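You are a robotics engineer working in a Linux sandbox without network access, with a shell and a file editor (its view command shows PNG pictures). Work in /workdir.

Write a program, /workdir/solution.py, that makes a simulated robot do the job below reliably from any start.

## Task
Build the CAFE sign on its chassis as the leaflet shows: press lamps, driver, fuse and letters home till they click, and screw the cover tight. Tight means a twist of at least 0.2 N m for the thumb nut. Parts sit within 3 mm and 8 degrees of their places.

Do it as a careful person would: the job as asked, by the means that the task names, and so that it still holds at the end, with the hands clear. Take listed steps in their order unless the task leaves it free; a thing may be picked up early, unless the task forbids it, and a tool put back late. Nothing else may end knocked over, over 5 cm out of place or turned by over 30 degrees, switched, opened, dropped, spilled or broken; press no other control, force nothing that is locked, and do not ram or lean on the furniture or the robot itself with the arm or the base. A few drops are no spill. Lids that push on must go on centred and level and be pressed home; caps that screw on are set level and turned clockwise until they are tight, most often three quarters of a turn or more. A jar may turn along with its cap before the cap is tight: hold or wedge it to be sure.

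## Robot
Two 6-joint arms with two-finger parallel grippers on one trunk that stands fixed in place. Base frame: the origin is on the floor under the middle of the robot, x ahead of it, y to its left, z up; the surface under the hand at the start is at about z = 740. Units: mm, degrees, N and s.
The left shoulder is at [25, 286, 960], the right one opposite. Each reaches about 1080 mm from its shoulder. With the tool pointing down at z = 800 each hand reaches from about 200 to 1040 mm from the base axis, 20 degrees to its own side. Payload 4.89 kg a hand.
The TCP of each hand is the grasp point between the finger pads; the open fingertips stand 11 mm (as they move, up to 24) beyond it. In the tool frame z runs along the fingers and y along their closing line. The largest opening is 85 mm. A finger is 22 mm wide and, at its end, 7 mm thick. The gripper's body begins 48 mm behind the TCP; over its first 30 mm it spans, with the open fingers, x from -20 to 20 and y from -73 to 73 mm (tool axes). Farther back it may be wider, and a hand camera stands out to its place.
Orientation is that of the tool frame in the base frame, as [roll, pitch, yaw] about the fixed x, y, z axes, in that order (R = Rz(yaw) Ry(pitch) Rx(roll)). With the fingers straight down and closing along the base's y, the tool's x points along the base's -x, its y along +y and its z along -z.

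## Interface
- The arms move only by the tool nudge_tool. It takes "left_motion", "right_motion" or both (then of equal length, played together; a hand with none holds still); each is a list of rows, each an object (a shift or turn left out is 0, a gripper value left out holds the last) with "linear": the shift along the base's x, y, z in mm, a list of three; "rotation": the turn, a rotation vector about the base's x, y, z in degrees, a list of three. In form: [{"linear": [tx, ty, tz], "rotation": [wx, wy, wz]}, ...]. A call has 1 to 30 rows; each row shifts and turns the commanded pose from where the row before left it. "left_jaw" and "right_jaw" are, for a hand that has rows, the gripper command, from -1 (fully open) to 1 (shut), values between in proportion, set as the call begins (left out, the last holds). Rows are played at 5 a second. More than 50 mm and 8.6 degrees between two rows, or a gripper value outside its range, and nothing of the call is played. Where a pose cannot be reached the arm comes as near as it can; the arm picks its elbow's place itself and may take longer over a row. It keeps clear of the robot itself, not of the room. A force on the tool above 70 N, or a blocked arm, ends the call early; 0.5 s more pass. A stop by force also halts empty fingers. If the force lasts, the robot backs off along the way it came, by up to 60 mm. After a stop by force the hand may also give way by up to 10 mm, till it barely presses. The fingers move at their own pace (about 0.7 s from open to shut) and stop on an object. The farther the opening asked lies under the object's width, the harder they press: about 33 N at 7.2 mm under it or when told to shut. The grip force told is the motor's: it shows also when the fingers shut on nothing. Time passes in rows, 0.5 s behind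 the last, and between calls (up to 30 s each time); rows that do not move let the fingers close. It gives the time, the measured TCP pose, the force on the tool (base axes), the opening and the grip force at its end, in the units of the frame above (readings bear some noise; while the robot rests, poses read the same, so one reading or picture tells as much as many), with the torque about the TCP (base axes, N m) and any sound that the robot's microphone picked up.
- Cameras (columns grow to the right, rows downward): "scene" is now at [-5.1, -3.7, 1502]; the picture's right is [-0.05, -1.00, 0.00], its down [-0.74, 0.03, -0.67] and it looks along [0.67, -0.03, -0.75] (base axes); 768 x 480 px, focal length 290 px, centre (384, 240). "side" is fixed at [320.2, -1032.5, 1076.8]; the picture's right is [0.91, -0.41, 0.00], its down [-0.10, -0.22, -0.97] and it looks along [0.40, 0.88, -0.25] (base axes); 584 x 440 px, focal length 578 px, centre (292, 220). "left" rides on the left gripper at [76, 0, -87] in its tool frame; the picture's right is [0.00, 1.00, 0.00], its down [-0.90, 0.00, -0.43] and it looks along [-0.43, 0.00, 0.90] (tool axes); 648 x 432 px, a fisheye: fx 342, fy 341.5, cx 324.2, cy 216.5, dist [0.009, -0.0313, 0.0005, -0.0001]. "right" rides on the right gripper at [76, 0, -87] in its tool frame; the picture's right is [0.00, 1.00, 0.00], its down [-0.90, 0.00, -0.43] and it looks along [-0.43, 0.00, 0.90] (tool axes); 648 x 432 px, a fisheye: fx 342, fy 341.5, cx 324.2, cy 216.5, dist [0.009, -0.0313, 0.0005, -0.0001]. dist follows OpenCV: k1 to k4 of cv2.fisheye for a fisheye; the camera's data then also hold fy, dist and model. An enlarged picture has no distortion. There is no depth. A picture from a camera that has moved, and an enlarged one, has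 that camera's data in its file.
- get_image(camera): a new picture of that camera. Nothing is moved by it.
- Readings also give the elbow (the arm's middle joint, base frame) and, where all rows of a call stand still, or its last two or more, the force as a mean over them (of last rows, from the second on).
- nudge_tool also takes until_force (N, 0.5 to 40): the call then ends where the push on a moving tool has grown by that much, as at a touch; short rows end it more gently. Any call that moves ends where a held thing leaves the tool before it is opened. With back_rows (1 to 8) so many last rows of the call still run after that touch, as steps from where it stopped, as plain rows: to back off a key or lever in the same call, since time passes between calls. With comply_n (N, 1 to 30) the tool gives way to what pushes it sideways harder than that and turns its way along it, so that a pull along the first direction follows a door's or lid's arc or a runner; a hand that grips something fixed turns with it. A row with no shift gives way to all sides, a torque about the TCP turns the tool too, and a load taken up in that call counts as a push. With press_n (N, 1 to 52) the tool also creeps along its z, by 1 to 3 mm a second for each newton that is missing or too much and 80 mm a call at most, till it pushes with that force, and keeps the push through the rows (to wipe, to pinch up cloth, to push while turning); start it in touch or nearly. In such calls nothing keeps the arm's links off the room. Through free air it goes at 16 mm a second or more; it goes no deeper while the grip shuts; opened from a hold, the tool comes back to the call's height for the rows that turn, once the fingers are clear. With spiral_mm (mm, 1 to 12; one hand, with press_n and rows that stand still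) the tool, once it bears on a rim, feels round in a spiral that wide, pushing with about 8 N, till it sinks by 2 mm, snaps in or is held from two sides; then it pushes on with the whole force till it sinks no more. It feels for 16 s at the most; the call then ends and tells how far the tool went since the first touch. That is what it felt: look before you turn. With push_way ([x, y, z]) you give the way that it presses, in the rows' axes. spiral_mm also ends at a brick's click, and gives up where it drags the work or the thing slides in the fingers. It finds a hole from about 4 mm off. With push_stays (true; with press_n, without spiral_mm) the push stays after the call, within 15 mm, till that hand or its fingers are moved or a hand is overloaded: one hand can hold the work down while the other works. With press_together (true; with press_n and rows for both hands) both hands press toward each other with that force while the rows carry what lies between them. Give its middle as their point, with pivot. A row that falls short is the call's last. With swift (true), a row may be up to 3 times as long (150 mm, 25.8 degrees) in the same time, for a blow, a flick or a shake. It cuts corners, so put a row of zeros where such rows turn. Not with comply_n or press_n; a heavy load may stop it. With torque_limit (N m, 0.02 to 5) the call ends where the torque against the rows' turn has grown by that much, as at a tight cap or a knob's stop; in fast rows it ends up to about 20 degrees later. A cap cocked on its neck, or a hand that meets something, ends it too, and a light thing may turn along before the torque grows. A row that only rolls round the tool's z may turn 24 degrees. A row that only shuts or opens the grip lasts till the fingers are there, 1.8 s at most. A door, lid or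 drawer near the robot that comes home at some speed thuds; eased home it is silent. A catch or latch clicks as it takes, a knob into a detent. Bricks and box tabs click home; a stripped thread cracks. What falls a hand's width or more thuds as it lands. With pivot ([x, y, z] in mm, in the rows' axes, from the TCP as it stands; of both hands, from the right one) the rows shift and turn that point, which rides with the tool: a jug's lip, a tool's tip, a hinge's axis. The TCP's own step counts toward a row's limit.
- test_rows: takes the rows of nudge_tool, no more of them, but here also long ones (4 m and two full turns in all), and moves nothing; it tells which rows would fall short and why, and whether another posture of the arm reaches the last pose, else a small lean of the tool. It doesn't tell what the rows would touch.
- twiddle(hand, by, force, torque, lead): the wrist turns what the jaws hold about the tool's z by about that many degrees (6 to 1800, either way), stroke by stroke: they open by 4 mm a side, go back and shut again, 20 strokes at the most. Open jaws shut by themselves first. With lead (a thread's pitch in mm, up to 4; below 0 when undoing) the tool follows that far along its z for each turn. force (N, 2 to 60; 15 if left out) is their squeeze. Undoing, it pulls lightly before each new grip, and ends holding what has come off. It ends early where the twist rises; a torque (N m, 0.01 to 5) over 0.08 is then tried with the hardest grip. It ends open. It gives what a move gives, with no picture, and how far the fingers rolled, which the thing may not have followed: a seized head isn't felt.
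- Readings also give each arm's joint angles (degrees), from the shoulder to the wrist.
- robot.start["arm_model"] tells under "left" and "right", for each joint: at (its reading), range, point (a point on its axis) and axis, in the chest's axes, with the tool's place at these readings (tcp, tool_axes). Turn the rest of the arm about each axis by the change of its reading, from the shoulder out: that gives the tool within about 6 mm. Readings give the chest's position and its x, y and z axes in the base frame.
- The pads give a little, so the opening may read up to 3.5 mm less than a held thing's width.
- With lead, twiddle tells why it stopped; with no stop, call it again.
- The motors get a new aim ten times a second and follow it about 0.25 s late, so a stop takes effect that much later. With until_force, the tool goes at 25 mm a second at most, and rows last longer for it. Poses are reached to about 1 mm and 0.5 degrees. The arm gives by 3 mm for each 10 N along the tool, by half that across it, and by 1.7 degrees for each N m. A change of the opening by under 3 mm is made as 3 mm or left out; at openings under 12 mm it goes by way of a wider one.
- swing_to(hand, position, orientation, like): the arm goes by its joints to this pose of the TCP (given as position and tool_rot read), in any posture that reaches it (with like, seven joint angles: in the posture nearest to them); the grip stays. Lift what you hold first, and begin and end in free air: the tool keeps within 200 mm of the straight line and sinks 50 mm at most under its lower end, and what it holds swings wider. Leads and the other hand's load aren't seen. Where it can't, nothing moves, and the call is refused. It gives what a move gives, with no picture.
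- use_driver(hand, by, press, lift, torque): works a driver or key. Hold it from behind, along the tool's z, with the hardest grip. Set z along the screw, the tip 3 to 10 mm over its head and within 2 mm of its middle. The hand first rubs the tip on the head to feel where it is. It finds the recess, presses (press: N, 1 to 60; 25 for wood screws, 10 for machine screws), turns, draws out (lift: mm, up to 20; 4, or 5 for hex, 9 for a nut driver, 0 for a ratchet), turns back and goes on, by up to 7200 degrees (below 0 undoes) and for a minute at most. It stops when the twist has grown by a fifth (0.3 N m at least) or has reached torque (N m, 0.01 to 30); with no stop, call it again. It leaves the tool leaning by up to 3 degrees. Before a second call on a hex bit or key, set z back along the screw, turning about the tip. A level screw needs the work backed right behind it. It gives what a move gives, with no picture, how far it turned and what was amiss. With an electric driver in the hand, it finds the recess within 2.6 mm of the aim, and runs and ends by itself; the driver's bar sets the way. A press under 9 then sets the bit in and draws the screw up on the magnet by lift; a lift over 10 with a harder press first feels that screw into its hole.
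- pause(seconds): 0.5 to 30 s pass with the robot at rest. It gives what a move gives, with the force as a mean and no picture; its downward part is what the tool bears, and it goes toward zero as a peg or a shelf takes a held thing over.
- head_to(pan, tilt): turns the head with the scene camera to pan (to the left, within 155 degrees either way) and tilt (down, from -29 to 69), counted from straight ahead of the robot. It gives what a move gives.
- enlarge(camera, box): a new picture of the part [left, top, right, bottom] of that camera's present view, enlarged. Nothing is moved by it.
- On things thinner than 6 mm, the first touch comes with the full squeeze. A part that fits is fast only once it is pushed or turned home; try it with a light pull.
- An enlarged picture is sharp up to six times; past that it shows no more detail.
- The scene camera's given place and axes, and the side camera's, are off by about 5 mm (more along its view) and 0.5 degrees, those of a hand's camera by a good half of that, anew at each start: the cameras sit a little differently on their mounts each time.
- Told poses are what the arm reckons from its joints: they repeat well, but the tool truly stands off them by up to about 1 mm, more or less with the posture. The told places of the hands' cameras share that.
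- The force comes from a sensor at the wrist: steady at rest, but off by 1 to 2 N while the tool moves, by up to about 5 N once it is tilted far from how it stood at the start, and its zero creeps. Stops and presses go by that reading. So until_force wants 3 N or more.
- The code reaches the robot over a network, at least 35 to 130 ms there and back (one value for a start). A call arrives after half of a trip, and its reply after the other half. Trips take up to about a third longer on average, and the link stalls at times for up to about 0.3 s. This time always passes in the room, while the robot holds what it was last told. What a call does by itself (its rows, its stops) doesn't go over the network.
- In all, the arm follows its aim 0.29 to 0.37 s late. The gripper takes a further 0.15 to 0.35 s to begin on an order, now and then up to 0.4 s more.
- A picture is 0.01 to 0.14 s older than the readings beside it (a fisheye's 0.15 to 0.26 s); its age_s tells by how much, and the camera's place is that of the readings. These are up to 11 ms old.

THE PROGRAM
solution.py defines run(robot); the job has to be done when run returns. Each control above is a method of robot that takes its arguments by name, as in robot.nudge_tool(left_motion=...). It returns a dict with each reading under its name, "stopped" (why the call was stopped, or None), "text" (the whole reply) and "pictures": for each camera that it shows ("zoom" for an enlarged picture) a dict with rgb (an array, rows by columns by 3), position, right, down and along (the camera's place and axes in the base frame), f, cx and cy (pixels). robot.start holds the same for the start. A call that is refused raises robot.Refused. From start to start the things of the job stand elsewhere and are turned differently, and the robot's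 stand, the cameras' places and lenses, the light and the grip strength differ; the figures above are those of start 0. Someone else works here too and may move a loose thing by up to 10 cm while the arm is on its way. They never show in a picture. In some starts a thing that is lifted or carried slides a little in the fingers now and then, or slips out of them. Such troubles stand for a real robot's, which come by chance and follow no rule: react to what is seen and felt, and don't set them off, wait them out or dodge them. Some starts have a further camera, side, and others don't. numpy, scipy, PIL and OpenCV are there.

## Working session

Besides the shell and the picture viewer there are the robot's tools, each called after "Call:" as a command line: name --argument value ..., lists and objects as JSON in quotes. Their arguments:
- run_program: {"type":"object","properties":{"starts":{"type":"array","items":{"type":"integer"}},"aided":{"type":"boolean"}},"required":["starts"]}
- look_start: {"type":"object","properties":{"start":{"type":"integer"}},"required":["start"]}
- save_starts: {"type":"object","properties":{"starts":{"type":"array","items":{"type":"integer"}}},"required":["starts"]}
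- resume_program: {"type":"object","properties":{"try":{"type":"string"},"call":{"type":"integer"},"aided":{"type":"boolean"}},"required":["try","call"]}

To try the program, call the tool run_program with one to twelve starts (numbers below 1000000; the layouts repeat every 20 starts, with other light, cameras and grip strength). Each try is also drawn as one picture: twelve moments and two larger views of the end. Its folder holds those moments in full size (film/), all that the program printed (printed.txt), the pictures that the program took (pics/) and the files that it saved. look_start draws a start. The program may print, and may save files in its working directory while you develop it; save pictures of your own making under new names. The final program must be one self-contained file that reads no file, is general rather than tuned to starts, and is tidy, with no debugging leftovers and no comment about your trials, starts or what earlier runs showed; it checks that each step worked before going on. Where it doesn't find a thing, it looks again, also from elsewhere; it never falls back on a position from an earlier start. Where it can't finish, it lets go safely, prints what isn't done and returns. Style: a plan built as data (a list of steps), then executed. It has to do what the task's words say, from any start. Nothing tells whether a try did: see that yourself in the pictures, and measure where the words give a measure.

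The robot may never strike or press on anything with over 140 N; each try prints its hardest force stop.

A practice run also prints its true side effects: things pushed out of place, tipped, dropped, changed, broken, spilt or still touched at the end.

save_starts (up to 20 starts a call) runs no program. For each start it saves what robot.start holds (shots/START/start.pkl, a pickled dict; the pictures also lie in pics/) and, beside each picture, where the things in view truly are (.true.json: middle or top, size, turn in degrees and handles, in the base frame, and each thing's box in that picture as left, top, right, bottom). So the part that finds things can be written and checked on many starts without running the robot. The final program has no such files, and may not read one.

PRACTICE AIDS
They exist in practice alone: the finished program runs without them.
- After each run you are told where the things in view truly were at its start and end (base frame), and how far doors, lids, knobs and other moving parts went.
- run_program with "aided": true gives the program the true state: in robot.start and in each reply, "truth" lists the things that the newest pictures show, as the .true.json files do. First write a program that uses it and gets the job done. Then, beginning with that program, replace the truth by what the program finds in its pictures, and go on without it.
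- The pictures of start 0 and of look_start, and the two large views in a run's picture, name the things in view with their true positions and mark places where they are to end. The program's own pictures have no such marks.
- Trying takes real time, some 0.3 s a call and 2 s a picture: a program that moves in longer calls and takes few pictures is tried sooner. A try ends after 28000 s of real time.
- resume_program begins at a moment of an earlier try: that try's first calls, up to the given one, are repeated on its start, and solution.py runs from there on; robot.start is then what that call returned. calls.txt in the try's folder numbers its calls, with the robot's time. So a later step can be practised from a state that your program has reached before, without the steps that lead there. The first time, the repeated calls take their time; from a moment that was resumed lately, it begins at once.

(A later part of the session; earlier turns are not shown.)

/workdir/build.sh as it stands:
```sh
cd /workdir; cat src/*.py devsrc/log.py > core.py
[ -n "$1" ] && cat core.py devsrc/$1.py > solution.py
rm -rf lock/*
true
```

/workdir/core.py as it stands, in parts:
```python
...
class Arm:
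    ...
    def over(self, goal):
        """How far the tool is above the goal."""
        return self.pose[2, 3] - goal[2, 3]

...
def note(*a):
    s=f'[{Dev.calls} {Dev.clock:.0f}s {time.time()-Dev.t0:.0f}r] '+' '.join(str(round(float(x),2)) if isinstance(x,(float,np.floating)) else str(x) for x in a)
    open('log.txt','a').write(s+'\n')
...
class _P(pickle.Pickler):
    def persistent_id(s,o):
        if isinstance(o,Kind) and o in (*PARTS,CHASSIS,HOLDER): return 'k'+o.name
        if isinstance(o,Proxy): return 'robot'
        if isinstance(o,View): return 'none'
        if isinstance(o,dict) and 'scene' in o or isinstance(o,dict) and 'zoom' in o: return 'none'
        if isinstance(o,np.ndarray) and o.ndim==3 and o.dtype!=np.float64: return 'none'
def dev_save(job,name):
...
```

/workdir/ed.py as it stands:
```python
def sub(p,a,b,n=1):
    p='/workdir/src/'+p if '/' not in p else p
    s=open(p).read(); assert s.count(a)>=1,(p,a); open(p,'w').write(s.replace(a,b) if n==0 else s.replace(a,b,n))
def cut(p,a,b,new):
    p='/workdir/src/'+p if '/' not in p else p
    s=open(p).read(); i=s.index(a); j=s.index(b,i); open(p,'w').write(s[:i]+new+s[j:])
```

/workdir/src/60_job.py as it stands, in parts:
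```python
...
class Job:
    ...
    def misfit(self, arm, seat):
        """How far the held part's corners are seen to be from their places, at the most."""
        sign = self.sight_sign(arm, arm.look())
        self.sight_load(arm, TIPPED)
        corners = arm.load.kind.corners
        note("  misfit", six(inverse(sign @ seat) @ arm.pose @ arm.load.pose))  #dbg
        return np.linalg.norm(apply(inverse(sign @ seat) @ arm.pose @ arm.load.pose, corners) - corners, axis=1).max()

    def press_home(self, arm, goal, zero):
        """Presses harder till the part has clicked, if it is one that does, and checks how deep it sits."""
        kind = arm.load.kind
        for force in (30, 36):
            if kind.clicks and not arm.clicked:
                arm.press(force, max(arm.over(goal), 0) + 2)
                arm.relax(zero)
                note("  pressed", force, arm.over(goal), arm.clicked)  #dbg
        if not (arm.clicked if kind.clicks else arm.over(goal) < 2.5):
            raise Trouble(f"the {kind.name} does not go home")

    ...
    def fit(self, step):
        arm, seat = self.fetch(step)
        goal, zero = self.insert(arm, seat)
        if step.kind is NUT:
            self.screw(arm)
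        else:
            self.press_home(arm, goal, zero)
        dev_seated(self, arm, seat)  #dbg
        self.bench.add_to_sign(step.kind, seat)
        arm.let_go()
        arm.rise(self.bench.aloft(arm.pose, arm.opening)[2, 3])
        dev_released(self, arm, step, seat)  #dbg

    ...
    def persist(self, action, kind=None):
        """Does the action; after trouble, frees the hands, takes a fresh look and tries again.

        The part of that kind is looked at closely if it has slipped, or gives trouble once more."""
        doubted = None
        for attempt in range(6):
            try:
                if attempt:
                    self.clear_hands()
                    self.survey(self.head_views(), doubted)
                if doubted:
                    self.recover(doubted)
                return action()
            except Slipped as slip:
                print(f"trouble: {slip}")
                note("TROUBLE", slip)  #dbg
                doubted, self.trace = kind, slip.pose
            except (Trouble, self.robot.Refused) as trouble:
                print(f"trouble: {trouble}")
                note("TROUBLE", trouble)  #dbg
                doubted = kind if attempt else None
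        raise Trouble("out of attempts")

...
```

Call:
run_program --starts '[608,616,600,605]' --aided true

```text
start 608: the program ran to its end; ended at 267 s after 240 calls; force stops 0; side effects: none; picture: runs/022_start608/film.png
truly, at the start (base frame, mm): sign chassis middle [748.0, -66.0, 772.0], turned -91.0 degrees; driver cover middle [593.0, 224.0, 754.0], turned -128.0 degrees; letter collar middle [856.0, 210.0, 754.0], turned 46.0 degrees; letter collar middle [862.0, 11.0, 754.0], turned -89.0 degrees; letter collar middle [751.0, 256.0, 754.0], turned 49.0 degrees; letter collar middle [746.0, 170.0, 754.0], turned -2.0 degrees; lamp module middle [883.0, -141.0, 748.0], turned 27.0 degrees; letter face middle [592.0, -437.0, 750.0], turned 81.0 degrees; lamp module middle [662.0, -304.0, 748.0], turned 127.0 degrees; letter face middle [610.0, -187.0, 750.0], turned 40.0 degrees; lamp module middle [583.0, 4.0, 748.0], turned -3.0 degrees; letter face middle [813.0, -539.0, 750.0], turned 40.0 degrees; lamp module middle [566.0, -71.0, 748.0], turned -96.0 degrees; letter face middle [679.0, -426.0, 750.0], turned -97.0 degrees; lamp driver middle [785.0, -314.0, 749.0], turned -169.0 degrees; fuse cartridge middle [539.0, -534.0, 751.0], turned 109.0 degrees
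truly, at the end (base frame, mm): sign chassis middle [747.0, -66.0, 772.0], turned -91.0 degrees; driver cover middle [946.0, -464.0, 754.0], turned -180.0 degrees; letter collar middle [867.0, 192.0, 754.0], turned 90.0 degrees; letter collar middle [862.0, 11.0, 754.0], turned -89.0 degrees; letter collar middle [751.0, 256.0, 754.0], turned 49.0 degrees; letter collar middle [746.0, 170.0, 754.0], turned -2.0 degrees; lamp module middle [883.0, -141.0, 748.0], turned 27.0 degrees; letter face middle [592.0, -437.0, 750.0], turned 81.0 degrees; lamp module middle [662.0, -304.0, 748.0], turned 127.0 degrees; letter face middle [610.0, -187.0, 750.0], turned 40.0 degrees; lamp module middle [583.0, 4.0, 748.0], turned -3.0 degrees; letter face middle [813.0, -539.0, 750.0], turned 40.0 degrees; lamp module middle [566.0, -71.0, 748.0], turned -96.0 degrees; letter face middle [679.0, -426.0, 750.0], turned -97.0 degrees; lamp driver middle [785.0, -314.0, 749.0], turned -169.0 degrees; fuse cartridge middle [539.0, -534.0, 751.0], turned 109.0 degrees
collar 0 0 touch 3.8 over 0.1 misfit 0.2 [0.12, -0.16, -0.06, -0.03, 0.08, -0.06] (776.0, 0)
collar 1.2 0 touch 6.6 over 1.3 misfit 0.5 [-0.42, -0.1, 0.14, -0.01, 0.06, -0.26] (776.0, 0)
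collar 0 1.5 touch 5.7 over 5.4 misfit 4.1 [0.83, -0.02, 3.92, -0.1, 0.24, -0.16] (780.0, 0)
collar -2 0 touch 1.3 over 1.3 misfit 1.0 [-0.29, -0.87, 0.14, -0.08, 0.15, -0.07] (776.0, 0)
collar 0 0 touch 0.5 over 0.4 misfit 0.6 [-0.39, -0.14, 0.34, -0.04, 0.05, 0.32] (776.0, 1)
collar 0 0 touch -0.5 over -0.7 misfit 0.6 [0.31, -0.36, 0.17, 0.12, -0.01, -0.12] (776.0, 0)
collar 1.2 0 touch 5.2 over 1.0 misfit 0.3 [0.08, 0.21, 0.04, -0.11, 0.07, -0.06] (776.0, 0)
collar 0 1.5 touch 6.1 over 2.3 misfit 0.8 [0.39, -0.01, 0.3, -0.05, 0.36, 0.12] (776.0, 1)
collar -2 0 touch 4.7 over 3.5 misfit 3.5 [-0.25, -0.52, 2.7, 0.12, 0.36, 0.64] (779.0, 1)
collar 0 0 touch 1.4 over 1.4 misfit 1.0 [0.32, 0.15, 0.41, 0.02, 0.64, 0.02] (776.0, 1)
cover 0 0 touch 0.1 over 0.1 misfit 0.7 [0.51, -0.12, 0.29, 0.22, 0.01, -0.04] (776.0, 0)
cover 2 0 touch 17.1 over 0.5 misfit 1.0 [-0.68, -0.35, 0.1, 0.25, -0.05, -0.08] (776.0, 0)
cover 0 0 touch 0.7 over 0.7 misfit 1.0 [0.63, -0.3, 0.21, -0.32, -0.06, -0.11] (776.0, 0)

start 616: the program ran to its end; ended at 261 s after 226 calls; force stops 0; side effects: none; picture: runs/022_start616/film.png
truly, at the start (base frame, mm): sign chassis middle [741.0, -1.0, 772.0], turned -91.0 degrees; driver cover middle [600.0, 380.0, 754.0], turned 90.0 degrees; letter collar middle [685.0, 241.0, 754.0], turned -177.0 degrees; letter collar middle [604.0, 133.0, 754.0], turned -96.0 degrees; letter collar middle [862.0, 269.0, 754.0], turned -73.0 degrees; letter collar middle [792.0, 387.0, 754.0], turned 45.0 degrees; lamp module middle [614.0, -114.0, 748.0], turned 178.0 degrees; letter face middle [717.0, -449.0, 750.0], turned 169.0 degrees; lamp module middle [523.0, 222.0, 748.0], turned 46.0 degrees; letter face middle [870.0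, -129.0, 750.0], turned -130.0 degrees; lamp module middle [627.0, -159.0, 748.0], turned 22.0 degrees; letter face middle [652.0, -316.0, 750.0], turned 18.0 degrees; lamp module middle [855.0, 131.0, 748.0], turned 91.0 degrees; letter face middle [788.0, -232.0, 750.0], turned 29.0 degrees; lamp driver middle [548.0, -169.0, 749.0], turned 58.0 degrees; fuse cartridge middle [607.0, 40.0, 751.0], turned -62.0 degrees
truly, at the end (base frame, mm): sign chassis middle [742.0, 0.0, 772.0], turned -91.0 degrees; driver cover middle [626.0, 433.0, 754.0], turned 0.0 degrees; letter collar middle [738.0, 241.0, 754.0], turned 180.0 degrees; letter collar middle [604.0, 133.0, 754.0], turned -96.0 degrees; letter collar middle [862.0, 269.0, 754.0], turned -73.0 degrees; letter collar middle [792.0, 387.0, 754.0], turned 45.0 degrees; lamp module middle [614.0, -114.0, 748.0], turned 178.0 degrees; letter face middle [717.0, -449.0, 750.0], turned 169.0 degrees; lamp module middle [523.0, 222.0, 748.0], turned 46.0 degrees; letter face middle [870.0, -129.0, 750.0], turned -130.0 degrees; lamp module middle [627.0, -159.0, 748.0], turned 22.0 degrees; letter face middle [652.0, -316.0, 750.0], turned 18.0 degrees; lamp module middle [855.0, 131.0, 748.0], turned 91.0 degrees; letter face middle [788.0, -232.0, 750.0], turned 29.0 degrees; lamp driver middle [548.0, -169.0, 749.0], turned 58.0 degrees; fuse cartridge middle [607.0, 40.0, 751.0], turned -62.0 degrees
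collar 0 0 touch 2.9 over -0.3 misfit 0.4 [0.16, -0.29, 0.07, 0.05, -0.14, 0.08] (776.0, 0)
collar 1.2 0 touch 2.9 over 0.0 misfit 0.4 [0.16, 0.29, 0.28, 0.04, -0.25, -0.06] (776.0, 0)
collar 0 1.5 touch 3.2 over 2.0 misfit 2.8 [0.58, 0.35, 2.79, -0.01, -0.25, -0.37] (779.0, 1)
collar -2 0 touch 2.4 over -0.8 misfit 1.1 [0.95, 0.27, 0.38, 0.04, 0.15, 0.14] (776.0, 0)
collar 0 0 touch -0.2 over -0.4 misfit 0.4 [0.21, 0.26, 0.08, 0.03, -0.06, 0.04] (776.0, 0)
collar 0 0 touch 0.1 over 0.1 misfit 0.7 [0.56, 0.18, 0.23, 0.18, -0.27, 0.04] (776.0, 0)
collar 1.2 0 touch 3.9 over -0.3 misfit 0.4 [-0.1, -0.4, 0.23, -0.08, 0.1, 0.07] (776.0, 0)
collar 0 1.5 touch 3.6 over -0.1 misfit 0.6 [0.24, 0.3, 0.56, -0.06, -0.07, -0.2] (776.0, 0)
collar -2 0 touch 3.6 over 3.5 misfit 4.0 [1.04, 0.5, 3.96, -0.06, -0.07, -0.09] (780.0, 0)
collar 0 0 touch 0.3 over 0.1 misfit 0.5 [0.2, 0.18, 0.16, -0.24, -0.16, 0.02] (776.0, 0)
cover 0 0 touch 0.2 over 0.2 misfit 0.7 [-0.02, 0.12, 0.29, 0.4, -0.01, -0.0] (776.0, 0)
cover 2 0 touch 17.0 over 17.0 misfit 17.6 [-2.83, -0.56, 17.36, -0.06, 0.03, -0.46] (793.0, 1)
cover 0 0 touch 0.0 over 0.0 misfit 1.0 [-0.42, 0.73, 0.46, -0.13, -0.01, 0.08] (776.0, 0)

start 600: the program ran to its end; ended at 271 s after 221 calls; force stops 0; side effects: none; picture: runs/022_start600/film.png
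truly, at the start (base frame, mm): sign chassis middle [744.0, -122.0, 772.0], turned -92.0 degrees; driver cover middle [788.0, 132.0, 754.0], turned -64.0 degrees; letter collar middle [657.0, 307.0, 754.0], turned -15.0 degrees; letter collar middle [755.0, 369.0, 754.0], turned -148.0 degrees; letter collar middle [619.0, 208.0, 754.0], turned -118.0 degrees; letter collar middle [843.0, 257.0, 754.0], turned 18.0 degrees; lamp module middle [589.0, 18.0, 748.0], turned 128.0 degrees; letter face middle [814.0, -358.0, 750.0], turned -50.0 degrees; lamp module middle [618.0, -275.0, 748.0], turned 163.0 degrees; letter face middle [754.0, -588.0, 750.0], turned 8.0 degrees; lamp module middle [541.0, 194.0, 748.0], turned 112.0 degrees; letter face middle [723.0, -424.0, 750.0], turned -84.0 degrees; lamp module middle [671.0, -338.0, 748.0], turned 38.0 degrees; letter face middle [557.0, -134.0, 750.0], turned -34.0 degrees; lamp driver middle [664.0, 109.0, 749.0], turned -31.0 degrees; fuse cartridge middle [662.0, -434.0, 751.0], turned 66.0 degrees
truly, at the end (base frame, mm): sign chassis middle [743.0, -123.0, 772.0], turned -92.0 degrees; driver cover middle [962.0, 369.0, 754.0], turned 0.0 degrees; letter collar middle [657.0, 307.0, 754.0], turned -15.0 degrees; letter collar middle [755.0, 369.0, 754.0], turned -148.0 degrees; letter collar middle [930.0, -416.0, 754.0], turned -180.0 degrees; letter collar middle [843.0, 257.0, 754.0], turned 18.0 degrees; lamp module middle [589.0, 18.0, 748.0], turned 128.0 degrees; letter face middle [814.0, -358.0, 750.0], turned -50.0 degrees; lamp module middle [618.0, -275.0, 748.0], turned 163.0 degrees; letter face middle [754.0, -588.0, 750.0], turned 8.0 degrees; lamp module middle [541.0, 194.0, 748.0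], turned 112.0 degrees; letter face middle [723.0, -424.0, 750.0], turned -84.0 degrees; lamp module middle [671.0, -338.0, 748.0], turned 38.0 degrees; letter face middle [557.0, -134.0, 750.0], turned -34.0 degrees; lamp driver middle [664.0, 109.0, 749.0], turned -31.0 degrees; fuse cartridge middle [662.0, -434.0, 751.0], turned 66.0 degrees
collar 0 0 touch 0.0 over -0.3 misfit 0.4 [0.29, -0.17, -0.04, -0.15, -0.14, 0.08] (776.0, 0)
collar 1.2 0 touch 3.9 over 3.0 misfit 3.1 [-0.04, -0.39, 3.16, -0.13, -0.21, -0.1] (779.0, 0)
collar 0 1.5 touch 4.8 over -0.2 misfit 0.8 [0.66, 0.33, -0.02, 0.1, -0.15, -0.1] (776.0, 0)
collar -2 0 touch 4.8 over 4.7 misfit 5.5 [2.6, 0.03, 4.81, -0.25, -0.08, 0.07] (781.0, 0)
collar 0 0 touch 4.0 over -0.0 misfit 0.5 [0.02, -0.13, 0.08, -0.21, -0.05, 0.14] (776.0, 0)
collar 0 0 touch 0.2 over -0.0 misfit 0.5 [0.07, -0.45, 0.19, -0.07, 0.16, -0.02] (776.0, 0)
collar 1.2 0 touch 3.5 over 0.0 misfit 0.4 [-0.07, 0.3, 0.0, -0.1, -0.25, -0.04] (776.0, 0)
collar 0 1.5 touch 3.2 over -0.2 misfit 0.5 [-0.02, 0.32, 0.01, -0.11, -0.25, -0.25] (776.0, 0)
collar -2 0 touch 2.7 over 0.1 misfit 1.2 [0.75, -0.42, 0.4, -0.23, 0.16, 0.34] (776.0, 1)
collar 0 0 touch -0.0 over -0.1 misfit 0.6 [0.32, 0.01, 0.21, 0.37, -0.26, -0.06] (776.0, 0)
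cover 0 0 touch 0.8 over 0.6 misfit 0.9 [-0.61, -0.59, 0.01, 0.04, 0.09, -0.08] (776.0, 0)
cover 2 0 touch 16.7 over 16.7 misfit 17.4 [2.14, -0.15, 17.04, -0.02, 0.01, -0.1] (793.0, 0)
cover 0 0 touch 0.4 over 0.3 misfit 0.6 [-0.33, 0.02, 0.09, 0.07, 0.04, 0.16] (776.0, 0)

start 605: the program ran to its end; ended at 264 s after 221 calls; force stops 0; side effects: none; picture: runs/022_start605/film.png
truly, at the start (base frame, mm): sign chassis middle [745.0, 0.0, 772.0], turned -90.0 degrees; driver cover middle [952.0, 319.0, 754.0], turned -94.0 degrees; letter collar middle [651.0, 324.0, 754.0], turned -103.0 degrees; letter collar middle [748.0, 403.0, 754.0], turned -21.0 degrees; letter collar middle [680.0, 213.0, 754.0], turned -55.0 degrees; letter collar middle [563.0, 200.0, 754.0], turned 174.0 degrees; lamp module middle [642.0, -150.0, 748.0], turned 49.0 degrees; letter face middle [870.0, -132.0, 750.0], turned -36.0 degrees; lamp module middle [867.0, -61.0, 748.0], turned 103.0 degrees; letter face middle [614.0, 92.0, 750.0], turned 91.0 degrees; lamp module middle [597.0, -72.0, 748.0], turned -150.0 degrees; letter face middle [710.0, -298.0, 750.0], turned 8.0 degrees; lamp module middle [635.0, -11.0, 748.0], turned -120.0 degrees; letter face middle [1001.0, -308.0, 750.0], turned -145.0 degrees; lamp driver middle [783.0, -306.0, 749.0], turned -87.0 degrees; fuse cartridge middle [540.0, -146.0, 751.0], turned -92.0 degrees
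truly, at the end (base frame, mm): sign chassis middle [745.0, 0.0, 772.0], turned -90.0 degrees; driver cover middle [897.0, 384.0, 754.0], turned -180.0 degrees; letter collar middle [651.0, 324.0, 754.0], turned -103.0 degrees; letter collar middle [748.0, 403.0, 754.0], turned -21.0 degrees; letter collar middle [680.0, 213.0, 754.0], turned -55.0 degrees; letter collar middle [801.0, 240.0, 754.0], turned -180.0 degrees; lamp module middle [642.0, -150.0, 748.0], turned 49.0 degrees; letter face middle [870.0, -132.0, 750.0], turned -36.0 degrees; lamp module middle [867.0, -61.0, 748.0], turned 103.0 degrees; letter face middle [614.0, 92.0, 750.0], turned 91.0 degrees; lamp module middle [597.0, -72.0, 748.0], turned -150.0 degrees; letter face middle [710.0, -298.0, 750.0], turned 8.0 degrees; lamp module middle [635.0, -11.0, 748.0], turned -120.0 degrees; letter face middle [1001.0, -308.0, 750.0], turned -145.0 degrees; lamp driver middle [783.0, -306.0, 749.0], turned -87.0 degrees; fuse cartridge middle [540.0, -146.0, 751.0], turned -92.0 degrees
collar 0 0 touch 0.2 over -0.1 misfit 0.8 [0.01, -0.57, 0.03, -0.37, -0.02, -0.08] (776.0, 0)
collar 1.2 0 touch 21.6 over 4.9 misfit 5.4 [0.27, 1.47, 5.34, -0.25, 0.01, 0.03] (781.0, 0)
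collar 0 1.5 touch 3.5 over -0.5 misfit 0.6 [0.28, -0.31, -0.17, -0.11, -0.02, 0.01] (776.0, 0)
collar -2 0 touch 3.1 over 0.4 misfit 1.0 [-0.3, -0.92, 0.33, -0.07, -0.02, 0.11] (776.0, 0)
collar 0 0 touch -0.4 over -0.4 misfit 0.4 [0.01, -0.25, 0.03, -0.12, -0.03, 0.11] (776.0, 0)
collar 0 0 touch 0.1 over 0.1 misfit 0.3 [0.12, 0.09, 0.12, -0.03, -0.04, -0.13] (776.0, 0)
collar 1.2 0 touch -0.9 over -0.9 misfit 0.5 [-0.44, 0.13, 0.02, -0.03, -0.06, -0.14] (776.0, 0)
collar 0 1.5 touch 3.6 over 0.2 misfit 0.6 [0.35, -0.01, 0.23, -0.02, 0.14, -0.15] (776.0, 0)
collar -2 0 touch 4.3 over 0.6 misfit 1.0 [0.33, -0.68, 0.13, -0.03, 0.04, 0.34] (776.0, 1)
collar 0 0 touch 0.3 over 0.3 misfit 0.3 [0.18, 0.12, 0.13, 0.01, -0.06, 0.14] (776.0, 0)
cover 0 0 touch 0.5 over 0.4 misfit 0.9 [-0.48, 0.21, 0.27, -0.34, 0.12, -0.02] (776.0, 0)
cover 2 0 touch 17.3 over 17.3 misfit 17.9 [-1.6, 0.44, 17.47, -0.33, 0.3, 0.36] (793.0, 0)
cover 0 0 touch -0.4 over -0.5 misfit 0.5 [0.02, 0.1, -0.07, 0.27, 0.01, -0.14] (776.0, 0)
```

```bash
cd /workdir; python3 - <<'E'
from ed import *
sub('60_job.py','def press_home(self, arm, goal, zero):','def press_home(self, arm, seat, goal, zero):')
sub('60_job.py','self.press_home(arm, goal, zero)','self.press_home(arm, seat, goal, zero)')
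sub('60_job.py','else arm.over(goal) < 2.5):','else self.misfit(arm, seat) < 1.9):')
sub('60_job.py','"""Presses harder till the part has clicked, if it is one that does, and checks how deep it sits."""','"""Presses harder till the part has clicked; one that doesn\'t click has to be seen in its place."""')
E
grep "TROUBLE\|survey\|hunt\|route\|spotted\|righting" runs/019_start606/log.txt | sed -n 1,26p | sed "s/wall.*\]\] //; s/np.float64//g; s/('\(cover\|letter\|collar\|nut\|fuse\|driver\)[^)]*),\? \?//g" | cut -c1-220; for r in 603 618 616; do grep -B9 "TROUBLE the fingers" runs/019_start$r/log.txt | grep "spotted\|TROUBLE" | cut -c1-200;  grep -A12 "TROUBLE the fingers" runs/019_start$r/log.txt | grep "spotted" | cut -c1-200; done
```

```text
[7 6s 29r] survey [870.78, 5.27, 740.0, -82.71, 0.0, 0.0] 0.91 [('lamp', 706, 289, 30, 0.77), ('lamp', 731, 108, 11, 0.77), ('lamp', 740, -47, 77, 0.76), ('lamp', 679, -33, 135, 0.74), ]
[26 41s 103r] survey [878.5, 15.3, 740.0, -82.39, 0.0, 0.0] 0.91 [('lamp', 713, 299, 30, 0.77), ('lamp', 738, 118, 11, 0.75), ('lamp', 748, -38, 77, 0.75), ('lamp', 687, -24, 133, 0.73), ]
[36 66s 150r] lamp 1 route left 180 0 [687.06, -24.16, 740.0, 133.3, 0.0, 0.0] True [-108.0, 31.0, 27.0, -180.0, 0.0, 0.0] 3.0
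[39 74s 166r]   spotted lamp [([686.05, -25.67, 740.0, 133.89, 0.0, 0.0], 0.78)] expected [687.06, -24.16, 740.0, 133.3, 0.0, 0.0]
[57 98s 227r] lamp 2 route left 0 0 [712.76, 298.75, 740.0, 29.95, 0.0, 0.0] True [-36.0, 31.0, 27.0, 0.0, 0.0, 0.0] 4.0
[59 102s 239r]   spotted lamp [([711.51, 300.08, 740.0, 30.05, 0.0, 0.0], 0.77)] expected [712.76, 298.75, 740.0, 29.95, 0.0, 0.0]
[74 125s 298r] lamp 3 route right 0 0 [738.16, 117.74, 740.0, 11.21, 0.0, 0.0] True [36.0, 31.0, 27.0, 180.0, 0.0, 0.0] 6.9
[77 135s 312r]   spotted lamp [([737.47, 117.42, 740.0, 101.41, 0.0, 0.0], (0.57))] expected [738.16, 117.74, 740.0, 11.21, 0.0, 0.0]
[77 135s 313r] lamp 3 route left 90 0 [737.47, 117.42, 740.0, -78.59, 0.0, 0.0] False [674.0, 0.0, 740.0, -135.0, 0.0, 0.0] 8.7
[80 145s 326r]   spotted lamp [] expected [737.47, 117.42, 740.0, -78.59, 0.0, 0.0]
[80 145s 326r] TROUBLE the lamp is gone from its place
[85 148s 345r] survey [840.47, -7.49, 740.0, -83.43, 0.0, 0.0] 0.84 [('lamp', 748, -38, 78, 0.65), ]
[85 148s 345r] lamp 3 route left 270 0 [747.8, -37.83, 740.0, 77.52, 0.0, 0.0] False [706.0, 0.0, 740.0, 45.0, 0.0, 0.0] 9.1
[87 157s 359r]   spotted lamp [([746.57, -39.62, 740.0, 76.92, 0.0, 0.0], 0.68)] expected [747.8, -37.83, 740.0, 77.52, 0.0, 0.0]
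[95 173s 382r] lamp 3 route right 0 0 [706.56, 0.14, 740.0, 44.9, 0.0, 0.0] True [36.0, 31.0, 27.0, 180.0, 0.0, 0.0] 4.5
[99 181s 396r]   spotted lamp [([707.97, -1.19, 740.0, 43.57, 0.0, 0.0], 0.83)] expected [706.56, 0.14, 740.0, 44.9, 0.0, 0.0]
[114 203s 448r] TROUBLE no lamp is in sight
[119 207s 466r] survey [840.49, -7.52, 740.0, -83.44, 0.0, 0.0] 0.83 []
[119 207s 466r] TROUBLE no lamp is in sight
[123 207s 483r] survey [840.48, -7.53, 740.0, -83.44, 0.0, 0.0] 0.83 []
[132 229s 518r]   hunt lamp [707.   0. 740.] None -> [737.7 117.7 748.1] up [0.01 0.01 1.  ] score 1.69
[141 251s 550r]   hunt lamp [738. 118. 748.] 18.44 -> [737.3 117.7 748. ] up [ 0. -0.  1.] score 1.88
[141 251s 552r] righting right 0 14 [0.  0.  2.7] [28. 24. 16.] [737.28, 117.65, 766.39, -169.14, -0.01, 179.84] [706.0, 0.0, 740.0, 45.0, 0.0, 0.0] 4.59
[162 300s 618r]   hunt lamp [706.   0. 740.] None -> [705.6   1.6 748. ] up [-0. -0.  1.] score 1.76
[171 322s 651r]   hunt lamp [706.   2. 748.] 18.44 -> [705.7   1.2 748.1] up [0.   0.01 1.  ] score 1.88
[171 322s 651r] lamp 4 route right 180 0 [705.78, 1.13, 740.0, -135.28, 0.0, 0.0] True [108.0, 31.0, 27.0, 0.0, 0.0, 0.0] 3.1
[85 135s 317r]   spotted lamp [([623.41, 377.57, 740.0, 119.43, 0.0, 0.0], 0.78)] expected [617.44, 380.08, 740.0, 119.52, 0.0, 0.0]
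[89 142s 325r] TROUBLE the fingers missed the lamp
[97 152s 353r]   spotted lamp [([547.58, 442.4, 740.0, 131.15, 0.0, 0.0], 0.78)] expected [541.26, 444.91, 740.0, 131.53, 0.0, 0.0]
[240 374s 846r]   spotted letter C [([932.52, -176.44, 740.0, 152.74, 0.0, 0.0], 0.8)] expected [930.92, -177.88, 740.0, 153.18, 0.0, 0.0]
[244 381s 852r] TROUBLE the fingers missed the letter C
[252 396s 886r]   spotted letter C [([932.68, -118.02, 740.0, 145.59, 0.0, 0.0], 0.75)] expected [931.77, -119.28, 740.0, 145.64, 0.0, 0.0]
[361 563s 1235r]   spotted cover [([585.18, 386.35, 740.0, 90.89, 0.0, 0.0], 0.82)] expected [599.61, 375.2, 740.0, 90.34, 0.0, 0.0]
[363 566s 1238r] TROUBLE the fingers met something on their way to the cover
[371 576s 1261r]   spotted cover [([539.42, 406.0, 740.0, 84.1, 0.0, 0.0], 0.82)] expected [538.24, 402.0, 740.0, 83.71, 0.0, 0.0]
```

```bash
cd /workdir; python3 - <<'E'
from ed import *
sub('60_job.py','except (Trouble, self.robot.Refused) as trouble:','except (Trouble, self.robot.Refused, ValueError, IndexError) as trouble:')
sub('60_job.py','''                note("TROUBLE", trouble)  #dbg''','''                note("TROUBLE", trouble, "" if isinstance(trouble, Trouble) else traceback.format_exc())  #dbg''')
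E
sh build.sh full; python3 -m pyflakes --version; python3 -m pylint --version
```

```text
python3.13: No module named pyflakes
python3.13: No module named pylint
```

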